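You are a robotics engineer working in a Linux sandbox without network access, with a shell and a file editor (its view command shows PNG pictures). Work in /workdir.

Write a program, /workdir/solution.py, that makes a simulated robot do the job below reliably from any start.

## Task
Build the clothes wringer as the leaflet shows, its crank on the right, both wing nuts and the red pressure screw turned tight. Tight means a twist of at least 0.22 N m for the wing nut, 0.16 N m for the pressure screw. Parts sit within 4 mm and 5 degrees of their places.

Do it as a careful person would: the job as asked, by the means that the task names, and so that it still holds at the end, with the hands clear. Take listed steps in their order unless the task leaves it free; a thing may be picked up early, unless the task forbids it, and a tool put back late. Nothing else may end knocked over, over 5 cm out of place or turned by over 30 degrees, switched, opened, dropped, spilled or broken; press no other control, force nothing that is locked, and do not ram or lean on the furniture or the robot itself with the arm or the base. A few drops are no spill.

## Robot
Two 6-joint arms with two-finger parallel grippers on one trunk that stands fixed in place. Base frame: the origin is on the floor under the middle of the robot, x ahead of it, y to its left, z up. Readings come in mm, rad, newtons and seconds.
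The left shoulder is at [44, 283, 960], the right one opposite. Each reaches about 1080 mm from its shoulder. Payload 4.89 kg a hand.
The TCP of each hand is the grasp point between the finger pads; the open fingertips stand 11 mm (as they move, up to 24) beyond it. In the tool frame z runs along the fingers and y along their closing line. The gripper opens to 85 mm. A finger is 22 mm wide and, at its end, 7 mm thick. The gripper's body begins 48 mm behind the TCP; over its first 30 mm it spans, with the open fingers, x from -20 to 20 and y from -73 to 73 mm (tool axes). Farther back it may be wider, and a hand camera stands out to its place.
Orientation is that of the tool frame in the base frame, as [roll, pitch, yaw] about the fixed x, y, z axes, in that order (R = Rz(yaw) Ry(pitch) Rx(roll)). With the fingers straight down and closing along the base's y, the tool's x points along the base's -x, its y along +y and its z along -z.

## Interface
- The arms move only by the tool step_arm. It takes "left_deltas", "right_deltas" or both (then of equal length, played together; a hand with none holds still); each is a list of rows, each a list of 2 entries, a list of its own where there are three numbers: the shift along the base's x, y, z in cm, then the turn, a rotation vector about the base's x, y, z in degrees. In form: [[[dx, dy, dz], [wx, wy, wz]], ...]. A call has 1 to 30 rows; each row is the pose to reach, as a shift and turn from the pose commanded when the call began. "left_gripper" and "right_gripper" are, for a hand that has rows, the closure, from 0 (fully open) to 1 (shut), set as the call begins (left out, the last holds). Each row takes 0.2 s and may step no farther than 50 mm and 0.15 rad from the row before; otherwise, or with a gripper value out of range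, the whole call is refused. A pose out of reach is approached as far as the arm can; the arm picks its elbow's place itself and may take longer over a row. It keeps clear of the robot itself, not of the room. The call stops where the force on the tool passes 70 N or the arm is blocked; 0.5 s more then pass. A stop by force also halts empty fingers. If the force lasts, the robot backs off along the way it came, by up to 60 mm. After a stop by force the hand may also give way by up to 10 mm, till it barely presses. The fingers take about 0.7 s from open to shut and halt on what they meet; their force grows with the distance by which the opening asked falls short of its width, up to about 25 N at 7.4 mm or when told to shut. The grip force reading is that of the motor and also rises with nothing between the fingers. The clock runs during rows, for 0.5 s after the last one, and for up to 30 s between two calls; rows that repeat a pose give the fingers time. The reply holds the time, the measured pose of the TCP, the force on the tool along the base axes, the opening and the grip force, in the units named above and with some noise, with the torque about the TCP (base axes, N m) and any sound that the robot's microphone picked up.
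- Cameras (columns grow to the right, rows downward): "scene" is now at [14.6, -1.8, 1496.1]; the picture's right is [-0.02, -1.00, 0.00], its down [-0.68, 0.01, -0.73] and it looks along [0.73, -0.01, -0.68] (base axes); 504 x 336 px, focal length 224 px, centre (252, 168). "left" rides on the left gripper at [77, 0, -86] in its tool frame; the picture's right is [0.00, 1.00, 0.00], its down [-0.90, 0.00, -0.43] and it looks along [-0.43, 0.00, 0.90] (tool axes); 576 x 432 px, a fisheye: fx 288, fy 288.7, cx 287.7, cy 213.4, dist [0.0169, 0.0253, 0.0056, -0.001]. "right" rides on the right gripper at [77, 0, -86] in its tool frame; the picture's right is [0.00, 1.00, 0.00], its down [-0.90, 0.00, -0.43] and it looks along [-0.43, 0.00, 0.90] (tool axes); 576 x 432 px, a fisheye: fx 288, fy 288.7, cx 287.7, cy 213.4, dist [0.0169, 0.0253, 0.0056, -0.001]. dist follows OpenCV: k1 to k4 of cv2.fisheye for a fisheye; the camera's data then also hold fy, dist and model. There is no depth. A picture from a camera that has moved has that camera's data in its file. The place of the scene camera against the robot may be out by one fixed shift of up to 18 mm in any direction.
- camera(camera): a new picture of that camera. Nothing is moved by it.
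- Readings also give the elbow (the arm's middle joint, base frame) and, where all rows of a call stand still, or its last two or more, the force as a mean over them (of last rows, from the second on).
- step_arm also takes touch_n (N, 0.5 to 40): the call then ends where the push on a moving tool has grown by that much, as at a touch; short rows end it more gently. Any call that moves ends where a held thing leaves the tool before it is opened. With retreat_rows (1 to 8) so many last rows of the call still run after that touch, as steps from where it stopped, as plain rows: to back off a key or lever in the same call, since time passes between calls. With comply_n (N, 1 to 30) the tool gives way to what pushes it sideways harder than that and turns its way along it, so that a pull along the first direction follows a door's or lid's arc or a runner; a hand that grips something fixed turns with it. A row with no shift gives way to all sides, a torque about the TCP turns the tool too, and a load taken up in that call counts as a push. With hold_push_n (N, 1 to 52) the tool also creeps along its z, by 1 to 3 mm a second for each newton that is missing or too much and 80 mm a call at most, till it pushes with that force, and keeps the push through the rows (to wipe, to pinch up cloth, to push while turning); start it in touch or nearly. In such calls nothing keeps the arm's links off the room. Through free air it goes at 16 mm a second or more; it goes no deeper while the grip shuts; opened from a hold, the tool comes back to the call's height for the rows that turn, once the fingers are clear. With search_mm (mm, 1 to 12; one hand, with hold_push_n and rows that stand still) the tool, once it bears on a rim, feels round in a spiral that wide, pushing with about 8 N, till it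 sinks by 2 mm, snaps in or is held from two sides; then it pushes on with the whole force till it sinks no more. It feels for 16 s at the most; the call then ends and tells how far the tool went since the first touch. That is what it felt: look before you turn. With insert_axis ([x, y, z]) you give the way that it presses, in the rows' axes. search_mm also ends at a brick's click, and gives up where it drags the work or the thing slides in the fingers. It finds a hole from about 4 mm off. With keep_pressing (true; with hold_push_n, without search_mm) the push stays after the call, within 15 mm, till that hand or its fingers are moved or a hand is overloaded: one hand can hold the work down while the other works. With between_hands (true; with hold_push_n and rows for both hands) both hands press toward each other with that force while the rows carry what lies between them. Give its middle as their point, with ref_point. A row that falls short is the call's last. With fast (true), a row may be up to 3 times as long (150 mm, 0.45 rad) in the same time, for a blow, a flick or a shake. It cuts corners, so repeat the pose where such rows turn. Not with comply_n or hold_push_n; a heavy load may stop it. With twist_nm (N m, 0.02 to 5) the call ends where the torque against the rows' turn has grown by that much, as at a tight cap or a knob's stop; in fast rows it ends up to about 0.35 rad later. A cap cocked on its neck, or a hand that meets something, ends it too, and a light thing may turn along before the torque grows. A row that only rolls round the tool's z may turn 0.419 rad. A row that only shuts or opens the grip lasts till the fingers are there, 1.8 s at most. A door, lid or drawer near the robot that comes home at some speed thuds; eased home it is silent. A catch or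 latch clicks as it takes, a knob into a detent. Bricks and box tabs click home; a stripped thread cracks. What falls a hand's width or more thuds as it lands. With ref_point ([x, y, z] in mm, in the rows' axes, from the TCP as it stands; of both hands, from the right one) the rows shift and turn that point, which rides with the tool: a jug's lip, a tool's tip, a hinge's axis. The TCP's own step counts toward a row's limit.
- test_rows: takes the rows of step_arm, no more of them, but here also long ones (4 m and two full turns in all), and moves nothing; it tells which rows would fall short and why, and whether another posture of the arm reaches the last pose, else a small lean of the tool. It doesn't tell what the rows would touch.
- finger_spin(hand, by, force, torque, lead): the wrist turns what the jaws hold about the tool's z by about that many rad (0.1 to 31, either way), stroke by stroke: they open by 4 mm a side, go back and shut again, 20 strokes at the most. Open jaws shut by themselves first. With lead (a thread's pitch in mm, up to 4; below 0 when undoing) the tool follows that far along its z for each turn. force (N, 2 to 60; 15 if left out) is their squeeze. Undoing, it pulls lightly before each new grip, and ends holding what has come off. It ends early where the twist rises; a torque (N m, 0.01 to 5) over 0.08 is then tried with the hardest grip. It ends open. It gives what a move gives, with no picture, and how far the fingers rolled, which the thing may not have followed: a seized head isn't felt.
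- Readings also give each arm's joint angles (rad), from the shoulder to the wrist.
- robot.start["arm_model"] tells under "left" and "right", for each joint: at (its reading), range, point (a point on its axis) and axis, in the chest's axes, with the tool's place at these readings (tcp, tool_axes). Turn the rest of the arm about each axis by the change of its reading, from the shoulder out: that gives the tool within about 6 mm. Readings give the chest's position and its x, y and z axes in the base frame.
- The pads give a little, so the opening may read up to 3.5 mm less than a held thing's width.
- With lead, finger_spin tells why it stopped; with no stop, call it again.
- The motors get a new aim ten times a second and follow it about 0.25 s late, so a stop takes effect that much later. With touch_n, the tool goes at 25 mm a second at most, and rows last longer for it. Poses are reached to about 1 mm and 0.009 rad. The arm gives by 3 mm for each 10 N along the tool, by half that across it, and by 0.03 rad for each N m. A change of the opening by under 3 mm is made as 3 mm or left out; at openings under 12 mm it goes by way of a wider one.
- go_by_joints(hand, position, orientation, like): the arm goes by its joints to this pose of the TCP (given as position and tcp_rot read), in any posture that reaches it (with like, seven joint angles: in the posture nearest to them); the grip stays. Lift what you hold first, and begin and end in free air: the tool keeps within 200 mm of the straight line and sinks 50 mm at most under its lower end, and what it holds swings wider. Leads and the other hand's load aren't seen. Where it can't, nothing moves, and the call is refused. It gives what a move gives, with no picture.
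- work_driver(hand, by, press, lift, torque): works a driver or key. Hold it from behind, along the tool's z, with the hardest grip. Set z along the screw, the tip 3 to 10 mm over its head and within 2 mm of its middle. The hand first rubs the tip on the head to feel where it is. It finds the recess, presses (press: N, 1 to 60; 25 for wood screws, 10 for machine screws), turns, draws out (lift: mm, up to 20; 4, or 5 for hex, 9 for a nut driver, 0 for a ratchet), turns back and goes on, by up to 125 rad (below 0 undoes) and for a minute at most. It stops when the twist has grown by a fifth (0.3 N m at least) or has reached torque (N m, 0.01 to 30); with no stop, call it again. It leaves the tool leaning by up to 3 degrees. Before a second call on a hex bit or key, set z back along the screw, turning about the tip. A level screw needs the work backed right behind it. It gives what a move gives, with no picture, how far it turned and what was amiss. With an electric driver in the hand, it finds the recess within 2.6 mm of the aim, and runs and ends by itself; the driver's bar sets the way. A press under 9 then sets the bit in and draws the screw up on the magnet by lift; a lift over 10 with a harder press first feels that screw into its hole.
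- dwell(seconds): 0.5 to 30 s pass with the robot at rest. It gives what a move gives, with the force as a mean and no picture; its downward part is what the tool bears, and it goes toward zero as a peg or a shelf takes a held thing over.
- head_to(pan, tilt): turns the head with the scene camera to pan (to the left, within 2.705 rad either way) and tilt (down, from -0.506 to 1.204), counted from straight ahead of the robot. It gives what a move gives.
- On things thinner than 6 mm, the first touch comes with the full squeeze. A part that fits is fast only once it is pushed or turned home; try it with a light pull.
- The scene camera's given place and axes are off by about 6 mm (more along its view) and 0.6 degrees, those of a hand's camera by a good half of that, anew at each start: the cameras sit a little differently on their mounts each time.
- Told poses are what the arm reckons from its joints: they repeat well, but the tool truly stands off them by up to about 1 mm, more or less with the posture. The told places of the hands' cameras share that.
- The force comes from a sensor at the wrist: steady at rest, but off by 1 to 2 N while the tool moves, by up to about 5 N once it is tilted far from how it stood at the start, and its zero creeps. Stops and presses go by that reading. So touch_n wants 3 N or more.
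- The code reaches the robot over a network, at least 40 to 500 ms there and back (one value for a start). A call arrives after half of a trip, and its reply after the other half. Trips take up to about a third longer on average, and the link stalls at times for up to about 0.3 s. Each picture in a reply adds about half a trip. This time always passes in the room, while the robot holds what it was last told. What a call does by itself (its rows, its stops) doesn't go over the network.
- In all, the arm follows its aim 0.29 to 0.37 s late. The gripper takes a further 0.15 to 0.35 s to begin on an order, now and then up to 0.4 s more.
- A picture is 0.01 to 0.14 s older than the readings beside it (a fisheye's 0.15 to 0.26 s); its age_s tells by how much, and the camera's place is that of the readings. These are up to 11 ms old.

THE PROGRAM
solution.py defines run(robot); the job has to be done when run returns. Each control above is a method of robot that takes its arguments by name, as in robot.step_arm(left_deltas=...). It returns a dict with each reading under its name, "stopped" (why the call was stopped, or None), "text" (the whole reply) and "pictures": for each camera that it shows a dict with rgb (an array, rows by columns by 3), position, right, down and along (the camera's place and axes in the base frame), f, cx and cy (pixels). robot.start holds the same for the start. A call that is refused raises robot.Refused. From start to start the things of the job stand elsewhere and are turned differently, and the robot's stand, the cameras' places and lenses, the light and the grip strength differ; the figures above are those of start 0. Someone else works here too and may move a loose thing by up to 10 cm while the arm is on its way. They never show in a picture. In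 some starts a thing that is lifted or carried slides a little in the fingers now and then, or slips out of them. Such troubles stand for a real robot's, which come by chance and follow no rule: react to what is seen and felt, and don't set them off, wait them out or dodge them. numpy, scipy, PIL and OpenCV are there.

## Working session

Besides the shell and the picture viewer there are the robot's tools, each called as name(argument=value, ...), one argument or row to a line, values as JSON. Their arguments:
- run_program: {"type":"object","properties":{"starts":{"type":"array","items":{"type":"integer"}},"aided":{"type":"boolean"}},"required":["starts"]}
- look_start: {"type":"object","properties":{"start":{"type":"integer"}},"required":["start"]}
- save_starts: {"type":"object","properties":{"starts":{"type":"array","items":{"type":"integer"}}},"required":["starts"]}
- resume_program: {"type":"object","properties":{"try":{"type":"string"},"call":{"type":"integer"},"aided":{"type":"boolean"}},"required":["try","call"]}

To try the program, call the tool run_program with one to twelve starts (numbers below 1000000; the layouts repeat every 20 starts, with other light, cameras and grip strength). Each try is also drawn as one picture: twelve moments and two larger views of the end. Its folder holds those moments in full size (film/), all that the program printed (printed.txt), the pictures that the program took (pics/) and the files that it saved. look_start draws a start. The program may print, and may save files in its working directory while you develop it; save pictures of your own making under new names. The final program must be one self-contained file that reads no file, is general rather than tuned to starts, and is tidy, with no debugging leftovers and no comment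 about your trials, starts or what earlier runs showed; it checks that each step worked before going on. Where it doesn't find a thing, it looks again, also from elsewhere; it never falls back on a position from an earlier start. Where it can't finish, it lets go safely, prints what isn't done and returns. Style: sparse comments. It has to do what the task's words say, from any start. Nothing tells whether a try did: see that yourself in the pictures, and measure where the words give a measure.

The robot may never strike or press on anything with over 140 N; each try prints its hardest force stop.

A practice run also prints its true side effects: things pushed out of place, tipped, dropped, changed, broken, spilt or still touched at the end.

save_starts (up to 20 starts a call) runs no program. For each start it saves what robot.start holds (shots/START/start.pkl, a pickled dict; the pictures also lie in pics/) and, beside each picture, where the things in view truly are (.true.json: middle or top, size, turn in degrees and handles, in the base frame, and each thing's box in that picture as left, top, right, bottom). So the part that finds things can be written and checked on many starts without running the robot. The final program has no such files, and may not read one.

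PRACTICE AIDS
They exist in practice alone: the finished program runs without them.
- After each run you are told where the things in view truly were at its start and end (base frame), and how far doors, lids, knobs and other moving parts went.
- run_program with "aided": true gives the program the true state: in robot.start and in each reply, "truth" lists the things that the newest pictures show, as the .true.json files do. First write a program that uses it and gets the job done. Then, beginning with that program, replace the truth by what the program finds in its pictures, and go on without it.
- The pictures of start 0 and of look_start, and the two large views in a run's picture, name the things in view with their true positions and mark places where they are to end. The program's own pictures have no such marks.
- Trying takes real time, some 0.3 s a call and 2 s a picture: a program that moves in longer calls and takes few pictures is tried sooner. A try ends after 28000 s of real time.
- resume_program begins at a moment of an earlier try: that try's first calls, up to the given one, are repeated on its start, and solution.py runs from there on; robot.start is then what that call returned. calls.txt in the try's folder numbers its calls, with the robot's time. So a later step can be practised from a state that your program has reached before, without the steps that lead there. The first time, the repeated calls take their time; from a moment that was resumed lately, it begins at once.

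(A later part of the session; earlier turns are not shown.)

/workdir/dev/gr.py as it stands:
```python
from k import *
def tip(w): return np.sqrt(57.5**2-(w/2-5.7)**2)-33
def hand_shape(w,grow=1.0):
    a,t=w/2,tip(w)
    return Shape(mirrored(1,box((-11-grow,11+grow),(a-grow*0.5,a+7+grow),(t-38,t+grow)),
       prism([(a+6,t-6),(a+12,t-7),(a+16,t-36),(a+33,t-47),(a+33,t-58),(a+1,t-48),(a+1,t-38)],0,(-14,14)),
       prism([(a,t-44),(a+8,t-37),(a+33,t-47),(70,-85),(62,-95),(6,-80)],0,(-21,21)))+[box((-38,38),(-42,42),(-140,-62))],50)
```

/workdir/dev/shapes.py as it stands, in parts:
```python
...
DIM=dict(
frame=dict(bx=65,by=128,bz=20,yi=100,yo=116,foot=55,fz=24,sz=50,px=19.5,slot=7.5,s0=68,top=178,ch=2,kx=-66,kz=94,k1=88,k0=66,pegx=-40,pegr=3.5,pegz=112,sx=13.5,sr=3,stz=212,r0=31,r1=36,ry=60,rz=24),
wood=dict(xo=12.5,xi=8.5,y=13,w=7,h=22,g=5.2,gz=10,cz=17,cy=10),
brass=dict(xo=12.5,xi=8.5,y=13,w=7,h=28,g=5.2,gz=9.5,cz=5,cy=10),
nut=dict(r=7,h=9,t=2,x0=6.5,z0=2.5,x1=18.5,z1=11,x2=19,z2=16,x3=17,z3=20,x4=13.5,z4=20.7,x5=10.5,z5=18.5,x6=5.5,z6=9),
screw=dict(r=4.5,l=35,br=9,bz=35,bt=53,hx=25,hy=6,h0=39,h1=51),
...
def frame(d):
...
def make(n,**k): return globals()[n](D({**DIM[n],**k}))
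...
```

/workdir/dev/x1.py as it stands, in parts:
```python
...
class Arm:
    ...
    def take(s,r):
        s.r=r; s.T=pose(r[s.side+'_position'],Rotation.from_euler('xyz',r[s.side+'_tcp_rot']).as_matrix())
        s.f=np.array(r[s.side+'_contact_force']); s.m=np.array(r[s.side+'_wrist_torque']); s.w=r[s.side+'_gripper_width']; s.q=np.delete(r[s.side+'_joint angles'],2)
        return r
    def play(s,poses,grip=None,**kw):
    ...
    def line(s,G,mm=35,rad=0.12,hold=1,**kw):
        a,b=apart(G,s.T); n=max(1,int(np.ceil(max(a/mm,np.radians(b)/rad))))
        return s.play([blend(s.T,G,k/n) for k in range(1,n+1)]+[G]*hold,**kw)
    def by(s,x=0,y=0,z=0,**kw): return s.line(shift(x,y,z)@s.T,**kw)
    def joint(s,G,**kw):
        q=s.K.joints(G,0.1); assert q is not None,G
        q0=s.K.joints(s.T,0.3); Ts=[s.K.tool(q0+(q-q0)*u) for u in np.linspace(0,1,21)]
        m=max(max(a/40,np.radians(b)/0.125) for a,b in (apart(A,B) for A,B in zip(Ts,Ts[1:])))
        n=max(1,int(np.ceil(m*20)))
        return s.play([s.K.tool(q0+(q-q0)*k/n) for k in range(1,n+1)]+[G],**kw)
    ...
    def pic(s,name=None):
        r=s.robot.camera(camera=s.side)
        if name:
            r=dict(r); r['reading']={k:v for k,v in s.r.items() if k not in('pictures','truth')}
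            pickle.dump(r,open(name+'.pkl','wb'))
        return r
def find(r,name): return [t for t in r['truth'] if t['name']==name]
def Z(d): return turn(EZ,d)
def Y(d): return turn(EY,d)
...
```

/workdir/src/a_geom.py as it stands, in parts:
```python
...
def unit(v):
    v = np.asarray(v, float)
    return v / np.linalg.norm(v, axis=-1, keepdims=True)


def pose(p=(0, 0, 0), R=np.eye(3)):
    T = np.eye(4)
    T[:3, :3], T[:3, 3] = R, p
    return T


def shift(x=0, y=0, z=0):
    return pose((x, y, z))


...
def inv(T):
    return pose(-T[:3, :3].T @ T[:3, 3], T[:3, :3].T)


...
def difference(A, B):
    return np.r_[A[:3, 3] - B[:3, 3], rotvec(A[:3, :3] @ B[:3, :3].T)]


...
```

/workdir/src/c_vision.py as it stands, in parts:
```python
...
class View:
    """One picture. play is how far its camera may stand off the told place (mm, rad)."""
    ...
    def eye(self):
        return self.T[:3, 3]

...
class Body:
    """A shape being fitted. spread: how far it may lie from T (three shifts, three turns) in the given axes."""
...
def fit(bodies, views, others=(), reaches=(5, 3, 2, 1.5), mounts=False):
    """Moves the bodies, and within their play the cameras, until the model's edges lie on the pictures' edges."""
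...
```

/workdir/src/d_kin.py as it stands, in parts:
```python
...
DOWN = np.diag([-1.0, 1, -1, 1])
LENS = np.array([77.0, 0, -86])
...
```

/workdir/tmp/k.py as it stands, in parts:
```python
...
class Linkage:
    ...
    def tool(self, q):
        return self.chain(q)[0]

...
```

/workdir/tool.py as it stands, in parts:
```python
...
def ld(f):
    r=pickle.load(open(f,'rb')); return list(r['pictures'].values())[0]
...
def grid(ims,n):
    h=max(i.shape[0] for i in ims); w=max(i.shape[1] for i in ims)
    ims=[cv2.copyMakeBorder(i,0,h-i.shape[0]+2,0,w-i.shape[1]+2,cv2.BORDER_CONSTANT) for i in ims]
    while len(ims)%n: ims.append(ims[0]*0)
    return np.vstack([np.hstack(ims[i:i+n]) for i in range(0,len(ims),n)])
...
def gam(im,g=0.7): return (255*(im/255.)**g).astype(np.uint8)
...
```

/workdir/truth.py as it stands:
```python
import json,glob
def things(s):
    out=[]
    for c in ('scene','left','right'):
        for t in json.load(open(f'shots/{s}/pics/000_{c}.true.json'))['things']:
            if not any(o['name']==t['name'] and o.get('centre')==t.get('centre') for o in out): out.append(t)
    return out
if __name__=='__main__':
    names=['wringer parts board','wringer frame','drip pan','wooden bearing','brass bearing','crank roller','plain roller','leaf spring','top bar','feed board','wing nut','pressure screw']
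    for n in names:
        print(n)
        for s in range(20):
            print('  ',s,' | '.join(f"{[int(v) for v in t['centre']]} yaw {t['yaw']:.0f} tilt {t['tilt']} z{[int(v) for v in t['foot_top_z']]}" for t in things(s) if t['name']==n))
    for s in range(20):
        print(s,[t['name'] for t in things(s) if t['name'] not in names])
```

```bash
cd /workdir && export OMP_NUM_THREADS=1 && python3 -c "
import tool,cv2,numpy as np
ims=[tool.gam(tool.ld('runs/005_start9/%s.pkl'%n)['rgb'][...,::-1].copy(),0.8) for n in 'f0 f5 g1 h0 l1 r1'.split()]
cv2.imwrite('tmp/a.png',tool.grid(ims,3))
" && python3 truth.py | sed -n '81,280p'
```

```text
   16 [668, 43, 760] yaw 146 tilt 0 z[749, 771] | [596, -14, 757] yaw -137 tilt 22 z[740, 774]
   17 [593, 93, 751] yaw 22 tilt 0 z[740, 762] | [597, 13, 755] yaw -149 tilt 24 z[740, 771]
   18 [664, 139, 760] yaw 138 tilt 0 z[749, 771] | [602, 83, 755] yaw 135 tilt 25 z[740, 771]
   19 [802, 398, 751] yaw 179 tilt 0 z[740, 762] | [827, -149, 760] yaw 4 tilt 0 z[749, 771]
brass bearing
   0 [614, -161, 763] yaw -123 tilt 0 z[749, 777] | [588, 15, 758] yaw -113 tilt 24 z[740, 776]
   1 [806, -94, 763] yaw 85 tilt 0 z[749, 777] | [679, -25, 753] yaw -165 tilt 90 z[740, 765]
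   2 [686, 138, 763] yaw 167 tilt 0 z[749, 777] | [611, 57, 763] yaw -173 tilt 0 z[749, 777]
   3 [711, -90, 763] yaw 77 tilt 0 z[749, 777] | [660, 151, 763] yaw 142 tilt 0 z[749, 777]
   4 [815, -213, 763] yaw 0 tilt 0 z[749, 777] | [838, -100, 763] yaw 75 tilt 0 z[749, 777]
   5 [765, -40, 763] yaw 65 tilt 0 z[749, 777] | [776, -292, 763] yaw 0 tilt 0 z[749, 777]
   6 [629, -121, 763] yaw -52 tilt 0 z[749, 777] | [592, 79, 754] yaw -120 tilt 0 z[740, 768]
   7 [753, -32, 763] yaw 92 tilt 0 z[749, 777] | [785, 185, 763] yaw -132 tilt 0 z[749, 777]
   8 [695, 18, 754] yaw 74 tilt 0 z[740, 768] | [691, 94, 754] yaw -135 tilt 0 z[740, 768]
   9 [616, 83, 763] yaw 32 tilt 0 z[749, 777] | [542, -113, 754] yaw -78 tilt 0 z[740, 768]
   10 [791, 205, 763] yaw 168 tilt 0 z[749, 777] | [784, -46, 763] yaw -34 tilt 0 z[749, 777]
   11 [833, 71, 763] yaw 85 tilt 0 z[749, 777] | [693, 13, 754] yaw 103 tilt 0 z[740, 768]
   12 [736, 133, 763] yaw -172 tilt 0 z[749, 777] | [595, -25, 758] yaw -63 tilt 24 z[740, 776]
   13 [643, -24, 754] yaw -140 tilt 0 z[740, 768] | [768, -46, 763] yaw -15 tilt 0 z[749, 777]
   14 [798, -200, 763] yaw 5 tilt 0 z[749, 777] | [669, 55, 763] yaw 104 tilt 0 z[749, 777]
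   15 [622, -107, 763] yaw 1 tilt 0 z[749, 777] | [537, -115, 754] yaw 92 tilt 0 z[740, 768]
   16 [737, -56, 763] yaw -1 tilt 0 z[749, 777] | [613, 100, 763] yaw 166 tilt 0 z[749, 777]
   17 [589, -89, 753] yaw -169 tilt 90 z[740, 765] | [654, -141, 763] yaw 156 tilt 0 z[749, 777]
   18 [593, 11, 754] yaw -68 tilt 0 z[740, 768] | [592, -179, 754] yaw -122 tilt 0 z[740, 768]
   19 [839, -107, 763] yaw 96 tilt 0 z[749, 777] | [694, 16, 758] yaw -14 tilt 25 z[740, 776]
crank roller
   0 [771, -241, 771] yaw 0 tilt 90 z[752, 790]
   1 [879, -219, 771] yaw 1 tilt 90 z[752, 790]
   2 [726, -139, 771] yaw -1 tilt 90 z[752, 790]
   3 [779, -192, 771] yaw 0 tilt 90 z[752, 790]
   4 [892, -289, 771] yaw 0 tilt 90 z[752, 790]
   5 [923, -370, 771] yaw -1 tilt 90 z[752, 790]
   6 [788, -243, 771] yaw 1 tilt 90 z[752, 790]
   7 [872, -118, 771] yaw -1 tilt 90 z[752, 790]
   8 [893, -177, 771] yaw 0 tilt 90 z[752, 790]
   9 [733, -219, 771] yaw 0 tilt 90 z[752, 790]
   10 [885, -127, 771] yaw 1 tilt 90 z[752, 790]
   11 [879, -192, 771] yaw 0 tilt 90 z[752, 790]
   12 [779, -142, 771] yaw 0 tilt 90 z[752, 790]
   13 [832, -225, 771] yaw 0 tilt 90 z[752, 790]
   14 [790, -278, 771] yaw 1 tilt 90 z[752, 790]
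   15 [729, -192, 771] yaw 0 tilt 90 z[752, 790]
   16 [776, -220, 771] yaw 0 tilt 90 z[752, 790]
   17 [783, -304, 771] yaw 0 tilt 90 z[752, 790]
   18 [785, -189, 771] yaw 0 tilt 90 z[752, 790]
   19 [879, -242, 771] yaw 0 tilt 90 z[752, 790]
plain roller
   0 [689, 299, 768] yaw 172 tilt 0 z[749, 787]
   1 [844, 287, 771] yaw 1 tilt 11 z[749, 793]
   2 [705, 367, 771] yaw -1 tilt 11 z[749, 793]
   3 [750, 314, 771] yaw 0 tilt 11 z[749, 793]
   4 [861, 216, 771] yaw 0 tilt 11 z[749, 793]
   5 [907, 136, 771] yaw -1 tilt 11 z[749, 793]
   6 [753, 262, 771] yaw 1 tilt 11 z[749, 793]
   7 [850, 388, 771] yaw -1 tilt 11 z[749, 793]
   8 [863, 328, 771] yaw 0 tilt 11 z[749, 793]
   9 [704, 286, 771] yaw 0 tilt 11 z[749, 793]
   10 [849, 378, 771] yaw 1 tilt 11 z[749, 793]
   11 [850, 314, 771] yaw 0 tilt 11 z[749, 793]
   12 [750, 364, 771] yaw 0 tilt 11 z[749, 793]
   13 [806, 281, 771] yaw 0 tilt 11 z[749, 793]
   14 [752, 227, 771] yaw 1 tilt 11 z[749, 793]
   15 [700, 314, 771] yaw 0 tilt 11 z[749, 793]
   16 [746, 285, 771] yaw 0 tilt 11 z[749, 793]
   17 [755, 202, 771] yaw 0 tilt 11 z[749, 793]
   18 [756, 317, 771] yaw 0 tilt 11 z[749, 793]
   19 [848, 277, 769] yaw -172 tilt 11 z[744, 794]
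leaf spring
   0 [737, -284, 761] yaw 0 tilt 0 z[749, 773]
   1 [845, -262, 761] yaw 1 tilt 0 z[749, 773]
   2 [691, -182, 761] yaw -1 tilt 0 z[749, 773]
   3 [745, -235, 761] yaw 0 tilt 0 z[749, 773]
   4 [858, -333, 761] yaw 0 tilt 0 z[749, 773]
   5 [888, -412, 761] yaw -1 tilt 0 z[749, 773]
   6 [754, -287, 761] yaw 1 tilt 0 z[749, 773]
   7 [837, -161, 761] yaw -1 tilt 0 z[749, 773]
   8 [858, -221, 761] yaw 0 tilt 0 z[749, 773]
   9 [699, -263, 761] yaw 0 tilt 0 z[749, 773]
   10 [851, -171, 761] yaw 1 tilt 0 z[749, 773]
   11 [845, -235, 761] yaw 0 tilt 0 z[749, 773]
   12 [745, -185, 761] yaw 0 tilt 0 z[749, 773]
   13 [797, -268, 761] yaw 0 tilt 0 z[749, 773]
   14 [756, -322, 761] yaw 1 tilt 0 z[749, 773]
   15 [678, -271, 761] yaw -177 tilt 0 z[749, 773]
   16 [741, -264, 761] yaw 0 tilt 0 z[749, 773]
   17 [749, -347, 761] yaw 0 tilt 0 z[749, 773]
   18 [751, -232, 761] yaw 0 tilt 0 z[749, 773]
   19 [845, -285, 761] yaw 0 tilt 0 z[749, 773]
top bar
   0 [683, 188, 766] yaw -7 tilt 0 z[756, 776]
   1 [839, 208, 766] yaw 1 tilt 0 z[756, 776]
   2 [699, 288, 766] yaw -1 tilt 0 z[756, 776]
   3 [816, 231, 766] yaw 1 tilt 3 z[749, 783]
   4 [887, 139, 766] yaw 174 tilt 0 z[756, 776]
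   5 [847, 77, 766] yaw 1 tilt 0 z[756, 776]
   6 [749, 183, 766] yaw 1 tilt 0 z[756, 776]
   7 [844, 309, 766] yaw -1 tilt 0 z[756, 776]
   8 [858, 249, 766] yaw 0 tilt 0 z[756, 776]
   9 [703, 223, 766] yaw -177 tilt 0 z[756, 776]
   10 [845, 299, 766] yaw 1 tilt 0 z[756, 776]
   11 [895, 242, 766] yaw -2 tilt 0 z[756, 776]
   12 [745, 285, 766] yaw 0 tilt 0 z[756, 776]
   13 [800, 202, 766] yaw 0 tilt 0 z[756, 776]
   14 [749, 148, 766] yaw 1 tilt 0 z[756, 776]
   15 [695, 235, 766] yaw 0 tilt 0 z[756, 776]
   16 [741, 206, 766] yaw 0 tilt 0 z[756, 776]
   17 [750, 123, 766] yaw 0 tilt 0 z[756, 776]
   18 [751, 238, 766] yaw 0 tilt 0 z[756, 776]
   19 [845, 185, 766] yaw 0 tilt 0 z[756, 776]
feed board
   0 [801, -359, 766] yaw -4 tilt 0 z[756, 777]
   1 [846, -337, 766] yaw 1 tilt 0 z[756, 777]
   2 [672, -300, 761] yaw 13 tilt 9 z[740, 783]
   3 [704, -330, 766] yaw -158 tilt 0 z[756, 777]
   4 [926, -440, 764] yaw 168 tilt 19 z[740, 787]
   5 [891, -508, 766] yaw 172 tilt 0 z[756, 777]
   6 [755, -362, 766] yaw 1 tilt 0 z[756, 777]
   7 [836, -236, 766] yaw -1 tilt 0 z[756, 777]
   8 [885, -304, 766] yaw -168 tilt 0 z[756, 777]
   9 [643, -325, 766] yaw 4 tilt 0 z[756, 777]
   10 [821, -299, 761] yaw -22 tilt 14 z[740, 783]
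   11 [861, -329, 766] yaw 166 tilt 0 z[756, 777]
   12 [776, -306, 761] yaw 150 tilt 5 z[740, 781]
   13 [802, -384, 760] yaw 3 tilt 21 z[740, 780]
   14 [796, -453, 756] yaw 179 tilt 12 z[740, 772]
   15 [687, -377, 750] yaw 180 tilt 0 z[740, 761]
   16 [675, -319, 766] yaw 2 tilt 0 z[756, 777]
   17 [748, -422, 766] yaw 0 tilt 0 z[756, 777]
   18 [675, -359, 759] yaw 147 tilt 3 z[743, 775]
   19 [930, -346, 766] yaw 4 tilt 3 z[748, 783]
wing nut
   0 [658, 53, 755] yaw -17 tilt 115 z[744, 766] | [640, -62, 755] yaw 125 tilt 115 z[744, 766]
   1 [722, 92, 755] yaw 112 tilt 115 z[744, 766] | [783, -37, 755] yaw 84 tilt 115 z[744, 766]
   2 [623, 117, 755] yaw 66 tilt 115 z[744, 766] | [545, 64, 747] yaw 35 tilt 89 z[734, 760]
   3 [730, 84, 755] yaw -122 tilt 115 z[744, 766] | [674, 40, 755] yaw -80 tilt 115 z[744, 766]
   4 [714, -12, 748] yaw 164 tilt 85 z[734, 762] | [711, -80, 748] yaw -24 tilt 90 z[735, 761]
   5 [804, -175, 759] yaw -1 tilt 0 z[749, 770]
   6 [610, 4, 748] yaw 132 tilt 82 z[733, 764] | [734, -66, 755] yaw -105 tilt 115 z[744, 766]
   7 [801, 134, 755] yaw -75 tilt 115 z[744, 766] | [700, 86, 750] yaw -103 tilt 158 z[738, 763]
   8 [768, 74, 759] yaw 0 tilt 0 z[749, 770] | [820, 24, 755] yaw -4 tilt 115 z[744, 766]
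   9 [571, 39, 755] yaw -101 tilt 118 z[742, 768] | [577, -59, 755] yaw -11 tilt 115 z[744, 766]
   10 [690, 115, 747] yaw 49 tilt 90 z[740, 755] | [697, 20, 746] yaw -128 tilt 115 z[735, 757]
   11 [721, 65, 755] yaw 93 tilt 115 z[744, 766] | [750, -34, 755] yaw 166 tilt 115 z[744, 766]
   12 [670, 135, 755] yaw -107 tilt 115 z[744, 766] | [647, 79, 755] yaw 35 tilt 115 z[744, 766]
   13 [703, 57, 755] yaw 114 tilt 115 z[744, 766] | [698, -58, 755] yaw -23 tilt 115 z[744, 766]
   14 [604, 12, 747] yaw -73 tilt 90 z[735, 760] | [676, -26, 756] yaw -117 tilt 90 z[744, 769]
   15 [631, 60, 755] yaw -30 tilt 115 z[744, 766] | [605, 0, 759] yaw 0 tilt 0 z[749, 770]
   16 [593, 41, 747] yaw -155 tilt 90 z[735, 760] | [702, -7, 755] yaw 77 tilt 115 z[744, 766]
   17 [721, -12, 755] yaw 26 tilt 115 z[744, 766] | [708, -73, 755] yaw 174 tilt 115 z[744, 766]
   18 [720, 51, 755] yaw -90 tilt 115 z[744, 766] | [669, -28, 755] yaw -75 tilt 115 z[744, 766]
   19 [755, 43, 755] yaw -96 tilt 115 z[744, 766] | [737, -65, 755] yaw 38 tilt 115 z[744, 766]
pressure screw
   0 [691, -148, 758] yaw -145 tilt 90 z[749, 767]
   1 [728, -140, 758] yaw 18 tilt 90 z[749, 767]
   2 [669, 36, 758] yaw 63 tilt 90 z[749, 767]
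   3 [624, -110, 758] yaw 13 tilt 90 z[749, 767]
   4 [695, -166, 749] yaw 60 tilt 81 z[731, 767]
   5 [749, -213, 753] yaw -1 tilt 90 z[737, 768]
   6 [670, -165, 758] yaw -20 tilt 90 z[749, 767]
   7 [752, 54, 758] yaw 86 tilt 90 z[749, 767]
   8 [737, -41, 758] yaw 158 tilt 90 z[749, 767]
   9 [609, -98, 780] yaw 0 tilt 0 z[754, 807]
   10 [872, -53, 758] yaw -177 tilt 90 z[749, 767]
   11 [698, -111, 758] yaw 84 tilt 90 z[749, 767]
   12 [697, -58, 758] yaw -5 tilt 90 z[749, 767]
   13 [763, -135, 758] yaw -166 tilt 90 z[749, 767]
   14 [604, -139, 750] yaw 161 tilt 81 z[731, 769]
   15 [569, -57, 758] yaw 169 tilt 90 z[749, 767]
   16 [592, -102, 750] yaw 18 tilt 79 z[729, 770]
   17 [653, -215, 758] yaw -84 tilt 90 z[749, 767]
   18 [720, -69, 758] yaw -69 tilt 90 z[749, 767]
   19 [722, -144, 758] yaw -139 tilt 90 z[749, 767]
0 ['red mailer left inner wall']
1 ['red mailer left inner wall', 'red mailer left front ear']
2 ['red mailer left inner wall', 'red mailer left wall top']
3 ['red mailer left inner wall', 'red mailer left wall top']
4 []
5 []
6 ['red mailer left inner wall']
7 []
8 []
9 ['red mailer left inner wall']
10 []
11 []
12 ['red mailer left inner wall', 'red mailer left wall top']
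13 ['red mailer left inner wall', 'red mailer left wall top']
14 ['red mailer left inner wall']
15 ['red mailer left inner wall']
16 ['red mailer left inner wall', 'red mailer left wall top']
17 ['red mailer left inner wall', 'red mailer left wall top']
18 ['red mailer left inner wall']
19 []
```

View /workdir/tmp/a.png

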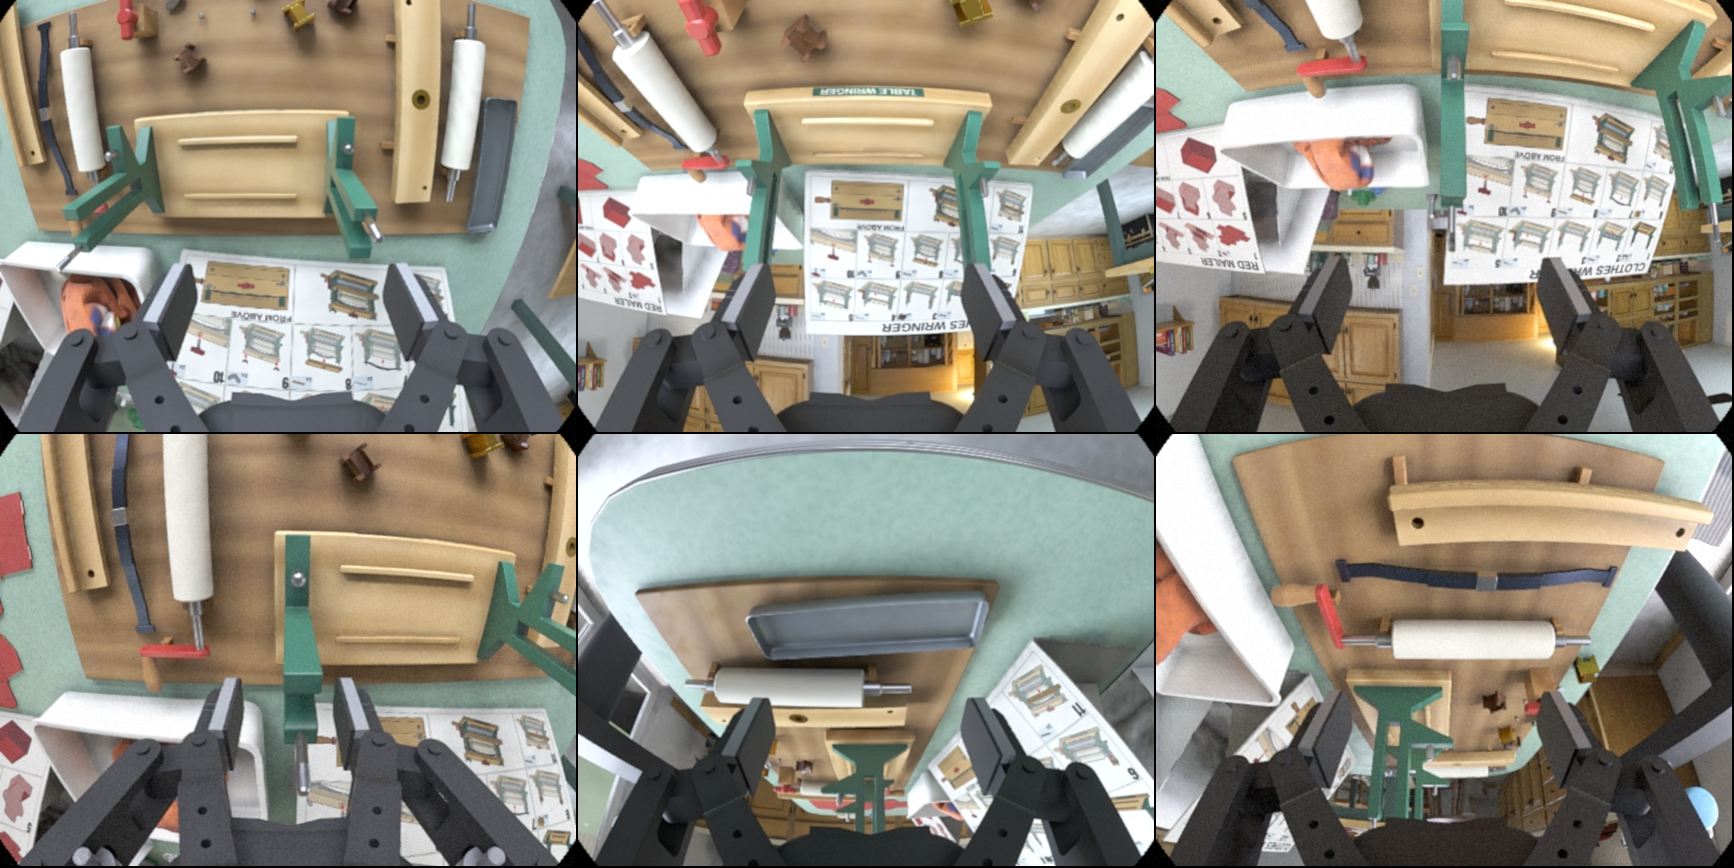

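```bash
cd /workdir && ls runs/004_start9 runs/003_start0 tmp; cat runs/005_start9/solution.py | tail -60
```

```text
runs/003_start0:
calls.txt
film
film.png
pics
printed.txt
solution.py

runs/004_start9:
calls.txt
film
film.png
leaf0.pkl
leaf1.pkl
leaf10.pkl
leaf11.pkl
leaf2.pkl
leaf3.pkl
leaf4.pkl
leaf5.pkl
leaf6.pkl
leaf7.pkl
leaf8.pkl
leaf9.pkl
pics
printed.txt
solution.py

tmp:
a.png
b.png
c.png
k.py
m0.png
m1.pkl
m1.png
m3.pkl
m3.txt
            r=dict(r); r['reading']={k:v for k,v in s.r.items() if k not in('pictures','truth')}
            pickle.dump(r,open(name+'.pkl','wb'))
        return r
    def look(s,at,dist,R,name,up=0):
        d=R@ry(up)@ALONG
        s.go(np.array(at)-dist*d-R@CAM,R,hold=2)
        return s.pic(name)
def find(r,name): return [t for t in r['truth'] if t['name']==name]
def run(robot):
    L=Arm(robot,'left'); Q=Arm(robot,'right')
    F=np.array([789,12,749.])
    def look(A,at,dist,R,name,via=1080):
        d=R@ry(5)@ALONG
        p=np.array(at)-dist*d-R@CAM
        A.go([A.p[0]-0*20,A.p[1],max(A.p[2],via)]) if via else None
        A.go([p[0],p[1],max(p[2],via or 0)],R); A.go(p,hold=2); A.pic(name)
    L.go([650,300,1080]); Q.go([600,-400,1080])
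    look(L,F+[0,60,100],260,DOWN,'f0')
    look(L,F+[0,115,190],150,DOWN,'f1',None)
    look(L,F+[0,115,190],150,ry(22)@DOWN,'f2',1040)
    L.go([640,127,1040],ry(-45)@DOWN)
    look(L,F+[0,115,170],190,ry(-55)@DOWN,'f3',None)
    look(L,F+[-20,115,80],230,ry(-45)@DOWN,'f4',None)
    look(L,F+[0,0,90],300,ry(-45)@DOWN,'f5',None)
    L.go([650,300,1040],DOWN)
    L.go([740,300,1040],rz(-90)@ry(-30)@DOWN)
    look(L,F+[0,115,170],200,rz(-90)@ry(-50)@DOWN,'f6',None)
    look(L,F+[0,115,80],240,rz(-90)@ry(-40)@DOWN,'f7',None)
    L.go([740,300,1040],rz(-90)@ry(-30)@DOWN); L.go([700,300,1040],DOWN)
    k=0
    for at,dist in (([785,361,756],200),([704,286,771],200),([703,223,766],200)):
        for R in (rz(-90)@ry(20)@DOWN,rz(-90)@ry(-25)@DOWN):
            look(L,at,dist+(40 if k%2 else 0),R,f'l{k}',None if k else 1000); k+=1
    L.go([600,200,950],DOWN)
    for at in ([616,83,763],[596,132,760],[571,39,755]):
        for R in (ry(22)@DOWN,ry(-15)@DOWN,rz(-90)@ry(-5)@DOWN):
            look(L,at,160,R,f'l{k}',None); k+=1
    L.go([600,350,1050],DOWN)
    look(Q,F+[0,-115,190],150,ry(22)@DOWN,'g0',1060)
    Q.go([640,-103,1040],ry(-45)@DOWN)
    look(Q,F+[0,-115,170],190,ry(-55)@DOWN,'g1',None)
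    Q.go([650,-300,1040],DOWN)
    Q.go([740,-300,1040],rz(90)@ry(-30)@DOWN)
    look(Q,F+[0,-115,170],200,rz(90)@ry(-50)@DOWN,'g2',None)
    look(Q,F+[0,-115,80],240,rz(90)@ry(-40)@DOWN,'g3',None)
    Q.go([740,-300,1040],rz(90)@ry(-30)@DOWN); k=0
    for at,dist in (([733,-219,771],220),([699,-263,761],200),([643,-325,766],200)):
        for R in (rz(90)@ry(20)@DOWN,rz(90)@ry(-25)@DOWN):
            look(Q,at,dist+(40 if k%2 else 0),R,f'r{k}',None if k else 1000); k+=1
    Q.go([600,-200,950],DOWN)
    for at in ([609,-98,790],[577,-59,755],[659,-41,760]):
        for R in (ry(22)@DOWN,ry(-15)@DOWN,rz(90)@ry(-5)@DOWN):
            look(Q,at,160 if at[2]>780 else 175,R,f'r{k}',None); k+=1
    Q.go([600,-200,1050],DOWN)
    Q.go([789,-103,1020],DOWN,grip=0.5); Q.go([789,-103,940],rz(0)@DOWN,mm=15); Q.pic('h0')
    r=Q.go(grip=1,hold=6); print(Q.w,Q.f,Q.mp)
    for i in range(6):
        r=Q.go(Q.p+[-3,0,0],hold=2); print(Q.mp,Q.f,r['right_wrist_torque'])
    r=Q.pic('h1'); print(find(r,'wringer frame'))
    Q.go(grip=0.4,hold=5); Q.go(Q.p+[0,0,100])
```

```bash
cd /workdir && export OMP_NUM_THREADS=1 && python3 -c "
import tool,cv2,numpy as np
ims=[tool.ld('runs/004_start9/leaf%d.pkl'%n)['rgb'][::-1,::-1,::-1].copy() for n in range(12)]
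cv2.imwrite('tmp/a.png',tool.grid(ims[:6],3));cv2.imwrite('tmp/b.png',tool.grid(ims[6:],3))
"
```

```text
(no output)
```

View /workdir/tmp/a.png

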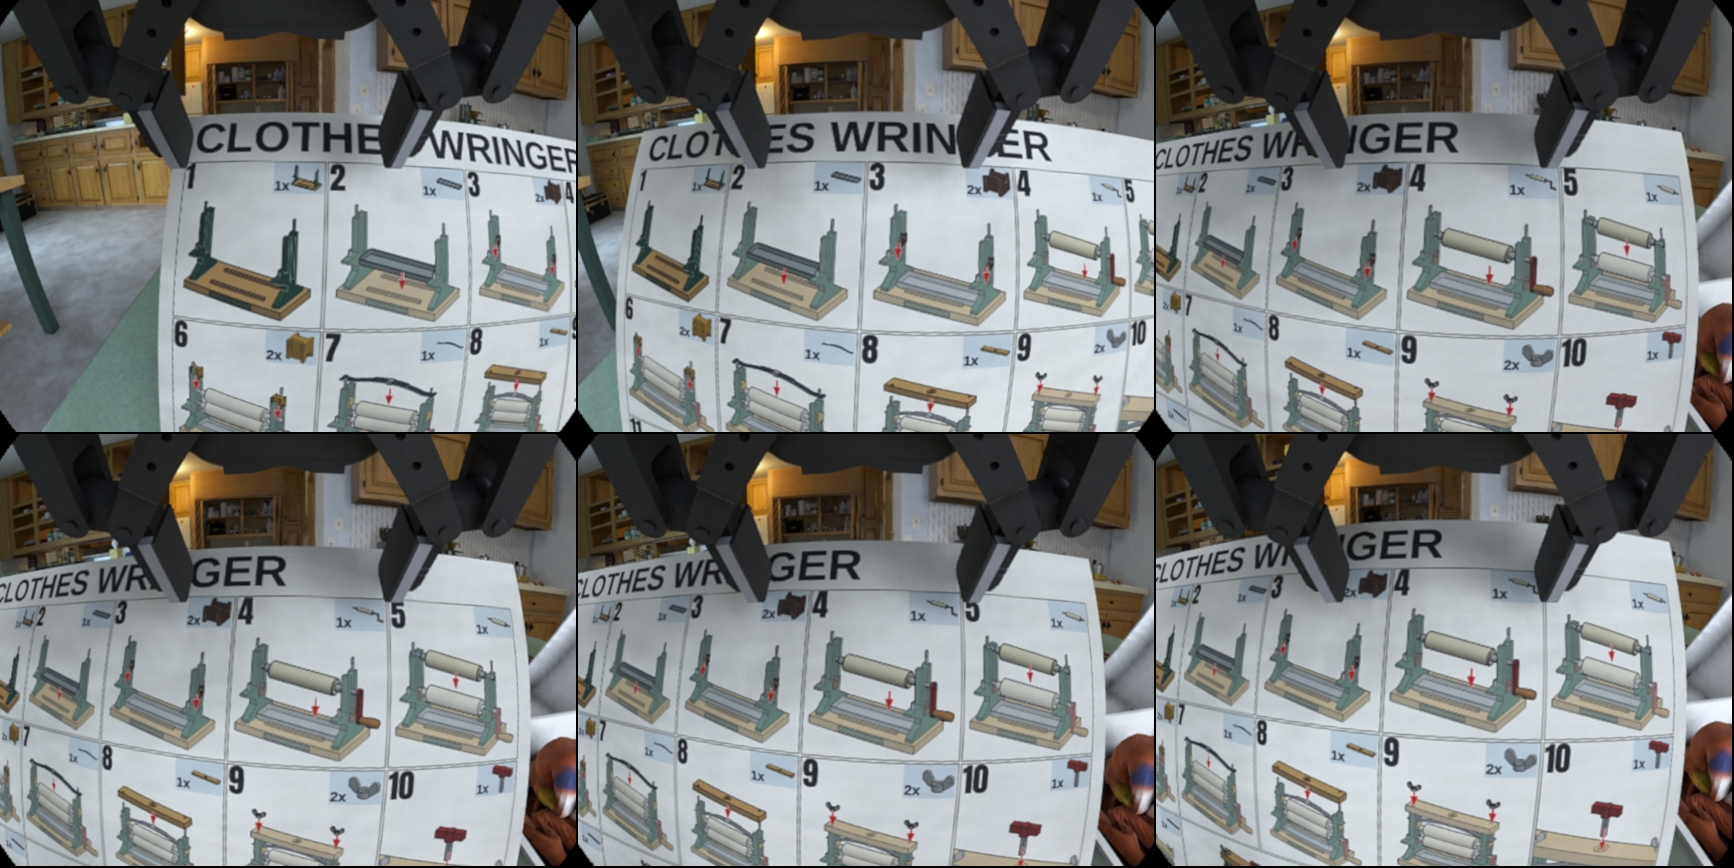

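View /workdir/tmp/b.png

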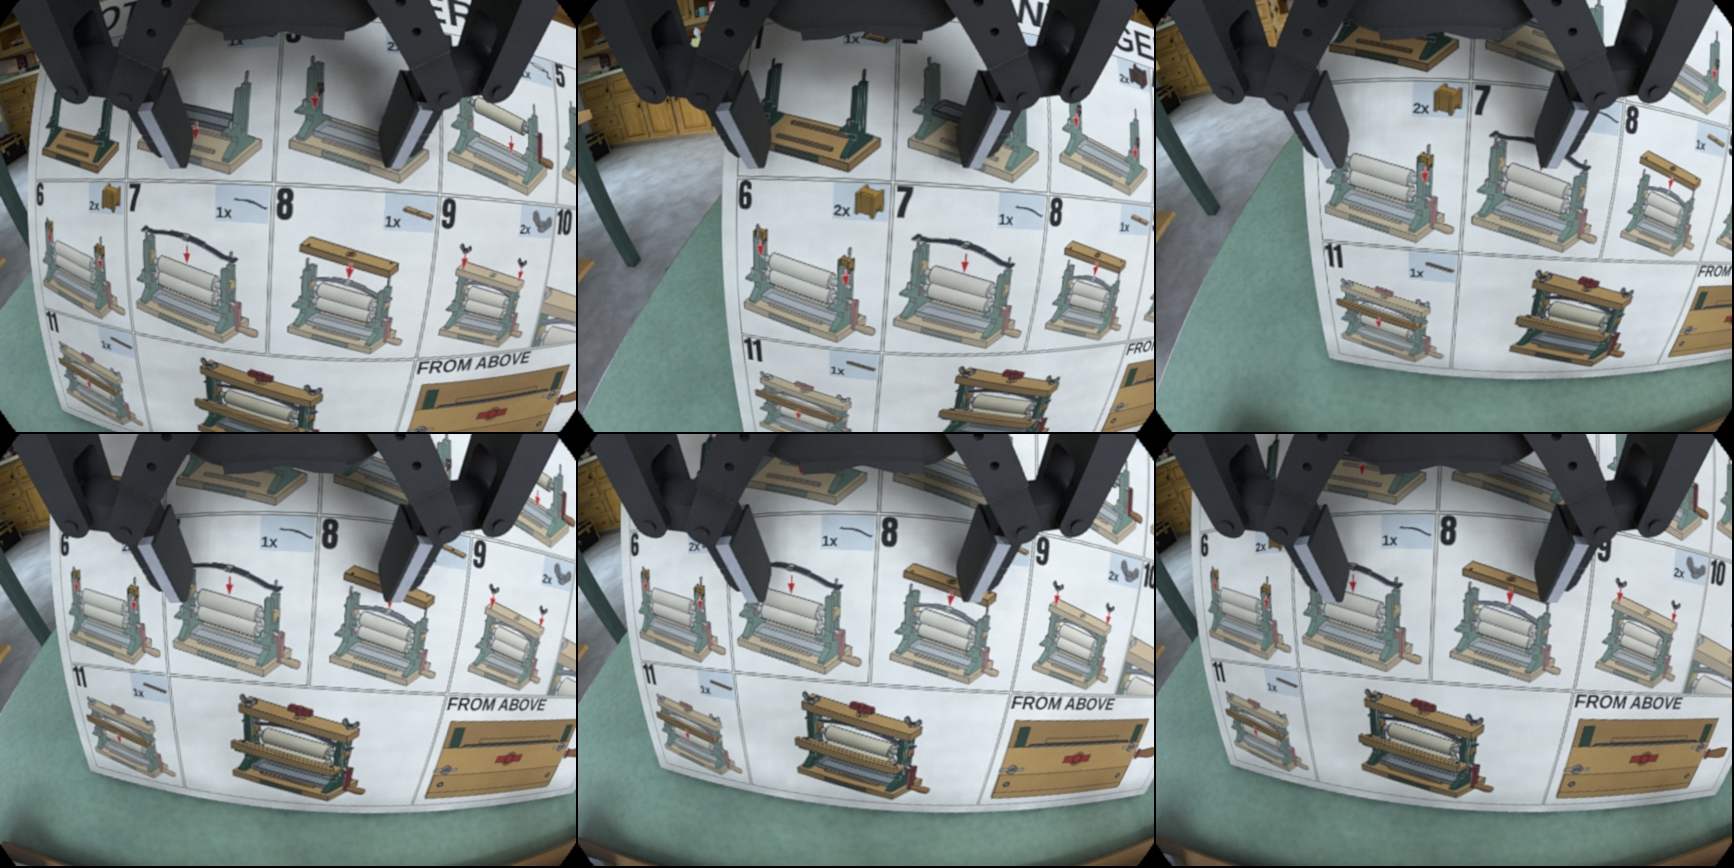

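```bash
cd /workdir && python3 - <<'E'
import re
s=open('dev/shapes.py').read()
if 'LATEST' not in s:
    s+='''
# LATEST
DIM['frame'].update(bx=66,by=128,bz=20,yi=101.8,yo=117.7,kz=94)
DIM['wood'].update(xo=12.6,xi=8.75,y=12.85,w=6.9,g=5.45,gz=11.8,cz=17.9,cy=9.9)
DIM['brass'].update(xo=12.6,xi=8.9,y=12.85,w=6.9,g=6,gz=10.2,cz=3.9,cy=9.4)
DIM['nut'].update(r=7.5,h=8.3,t=2,x0=7.8,z0=2.1,x1=19.1,z1=10.9,x2=18.7,z2=15.8,x3=17.75,z3=19.8,x4=12.7,z4=21.1,x5=9.7,z5=18.5,x6=5.9,z6=8.55)
DIM['roller'].update(l=78.2,cr=7.3,cl=94.5,ar=4.2)
DIM['bar'].update(hx=109.8,hy=14.2,hr=3.75); DIM['feed'].update(x=125.5,y1=22,ly=-12.3,lz=20.5,hx=109.8,hy=4.3,hr=4.7)
DIM['pan'].update(x=98.7,y=28.6,c=6,by=26.5)
'''
open('dev/shapes.py','w').write(s)
E
cat > dev/e2.py <<'E'
def run(robot):
    np.set_printoptions(precision=2,suppress=True,linewidth=160)
    L=Arm(robot,'left'); Q=Arm(robot,'right'); t0=time.time(); print('wall',t0%10000)
    fr=find(robot.start,'wringer frame')[0]['centre']; F=shift(fr[0],fr[1],749); frame=Body(make('frame'),F,(2,2,0.5,0.002,0.002,0.02))
    M={'left':np.eye(4),'right':np.eye(4)}
    def view(A,name=None):
        A.play([A.T]); r=A.pic(name); v=View(r['pictures'][A.side],A.side,M[A.side],[(hand_shape(A.w),A.T)]); v.r=r; return v
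    def look(A,at,dist,R,name=None,**kw):
        A.joint(pose(np.array(at)-dist*R[:3,:3]@unit([-0.35,0,1])-R[:3,:3]@LENS,R[:3,:3]),**kw); return view(A,name)
    def tell(A,name):
        r=A.pic(); print('   T',A.T[:3,3],'f',A.f,'m',A.m,'w',A.w,[(t['centre'],t['yaw'],t['tilt'],t['foot_top_z']) for t in find(r,name)])
    def say(A,r):
        A.take(r); print([l for l in r['text'].split('\n') if not l.startswith(('left_','right_','chest','head','left joints','right joints'))])
    Q.joint(shift(500,-400,1050)@DOWN); L.take(Q.r)
    c=F[:3,3]
    vs=[look(L,c+[0,60,100],330,DOWN),look(L,c+[0,40,100],330,Y(-35)@DOWN),look(L,c+[0,60,100],330,Z(-70)@Y(-25)@DOWN)]
    m=fit([frame],vs,reaches=(8,5,3,2,1.5),mounts=True); M.update(m); print('frame',difference(frame.T,F),frame.support,difference(M['left'],np.eye(4)))
    def locate(name,T,A=L):
        b=Body(make(name),T,(1.5,1.5,1,0.02,0.02,0.05)); p=T[:3,3]
        vs=[look(A,p,230,Y(-10)@DOWN),look(A,p,200,Z(-70)@Y(-5)@DOWN)]
        fit([b],vs); print(name,difference(b.T,T),b.support); return b
    def align(b,grip,goal,target,name,rounds=2):
        for k in range(rounds):
            v=view(L,f'{name}{k}'); h=Body(b.shape,L.T@grip,(1,0.2,1,0.005,0.03,0.005),L.T); t=Body(target.shape,target.T,(1,1,0.5,0.002,0.002,0.005))
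            fit([h,t],[v]); print(' align',difference(inv(L.T)@h.T,grip),h.support,difference(t.T,target.T),t.support)
            grip=inv(L.T)@h.T; target.T=t.T; L.line(t.T@goal@inv(grip),hold=2)
        return grip
    if fr[1]==40:
        b=locate('nut',shift(605,0,749)); G=b.T@shift(0,0,34)@DOWN
        L.joint(shift(0,0,80)@G,grip=0.7); L.line(G,mm=10); L.grip(1); grip=inv(L.T)@b.T; L.by(z=260)
        goal=shift(-14,109.8,217); L.joint(shift(0,0,30)@frame.T@goal@inv(grip)); L.by(z=-30); align(b,grip,goal,frame,'nut')
        tell(L,'wing nut'); L.line(shift(0,0,-14)@L.T,mm=1,touch_n=3); tell(L,'wing nut'); view(L,'nut_touch')
        for k in range(3):
            L.line(L.T@Z(30),hold=2); tell(L,'wing nut')
        L.grip(0.7); tell(L,'wing nut'); view(L,'nut_open')
        for k in range(4):
            say(L,robot.finger_spin(hand='left',by=6.28,lead=1,torque=0.25)); tell(L,'wing nut'); view(L,f'nut_spin{k}')
        L.by(z=50); tell(L,'wing nut')
    elif fr[1]==12:
        bar=locate('bar',shift(703,223,756)@Z(-177))
        b=locate('screw',shift(609,-98,754)); G=b.T@shift(0,0,62)@DOWN
        L.joint(shift(0,0,80)@G,grip=0.5); L.line(G,mm=10); L.grip(1); grip=inv(L.T)@b.T; L.by(z=60,mm=10); L.by(z=120)
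        P=np.array([600,0,1020.]); L.joint(shift(*P)@Z(-60)@DOWN); Q.take(L.r)
        V=Z(50)@Y(-90)@Z(90)@DOWN; G2=pose(P+[0,0,-36]-90*V[:3,:3]@unit([-0.05,0,1])-V[:3,:3]@LENS,V[:3,:3])
        Q.joint(G2@shift(0,0,-150),grip=1); Q.line(G2)
        for k in range(4):
            L.joint(shift(*P)@Z(-130+45*k)@DOWN); Q.take(L.r); Q.pic(f'screw{k}')
        Q.line(G2@shift(0,0,-150)); L.take(Q.r)
        goal=shift(0,0,25)@Z(180); L.joint(shift(0,0,50)@bar.T@goal@inv(grip)); L.by(z=-50); align(b,grip,goal,bar,'scr')
        tell(L,'pressure screw'); L.line(shift(0,0,-16)@L.T,mm=1,touch_n=3); tell(L,'pressure screw'); view(L,'scr_touch')
        for k in range(3):
            L.line(L.T@Z(30),hold=2); tell(L,'pressure screw')
        L.grip(0.6); tell(L,'pressure screw'); view(L,'scr_open')
        for k in range(3):
            say(L,robot.finger_spin(hand='left',by=6.28,lead=1.5,torque=0.18)); tell(L,'pressure screw'); view(L,f'scr_spin{k}')
        L.by(z=50); tell(L,'pressure screw')
    else:
        b=locate('wood',shift(603,174,749)@Z(-96)); G=b.T@Z(90)@shift(0,0,28)@Y(-20)@DOWN
        L.joint(shift(0,0,80)@G,grip=0.5); L.line(G,mm=10); L.grip(1); grip=inv(L.T)@b.T; L.by(z=260)
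        goal=shift(0,109.8,183)@Z(-90); L.joint(shift(0,0,50)@frame.T@goal@inv(grip)); L.by(z=-50); align(b,grip,goal,frame,'wood')
        tell(L,'wooden bearing'); L.line(shift(0,0,-25)@L.T,mm=2,touch_n=4); tell(L,'wooden bearing'); view(L,'wood_in')
        L.grip(0.55); tell(L,'wooden bearing'); L.by(z=80); view(L,'wood_down')
        b=locate('pan',shift(706,445,749)@Z(-1)); G=b.T@shift(0,0,20)@DOWN
        L.joint(shift(0,0,80)@G,grip=0.1); L.line(G,mm=10); L.grip(1); print('pan',L.w); grip=inv(L.T)@b.T; L.by(z=260)
        goal=shift(0,0,185)@Z(-90); L.joint(shift(0,0,50)@frame.T@goal@inv(grip)); grip=align(b,grip,shift(0,0,225)@Z(-90),frame,'pan',1)
        L.line(shift(0,0,-120)@L.T,mm=5,touch_n=4); tell(L,'drip pan'); view(L,'pan_in'); L.by(z=150)
        L.joint(shift(0,0,80)@G); L.line(G,mm=10); L.grip(0.1); L.by(z=260)
        G=frame.T@shift(-45,109.8,48)@Y(-50)@DOWN
        L.joint(G@shift(0,0,-100),grip=0.4); L.line(G,mm=10,touch_n=6); L.grip(1); print(L.w,L.f)
        for k in range(7):
            L.line(shift(-10,0,0)@L.T,mm=3,hold=2); print(L.f,L.m)
        L.grip(0.4); L.line(L.T@shift(0,0,-100)); tell(L,'wringer frame')
    print('wall',time.time()%10000,time.time()-t0,L.r['time'])
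E
(cat src/a_geom.py src/c_vision.py src/d_kin.py; grep -hv '^from k' dev/shapes.py dev/gr.py; cat dev/x1.py dev/e2.py) > solution.py; python3 -c "import solution"
```

```text
(no output)
```

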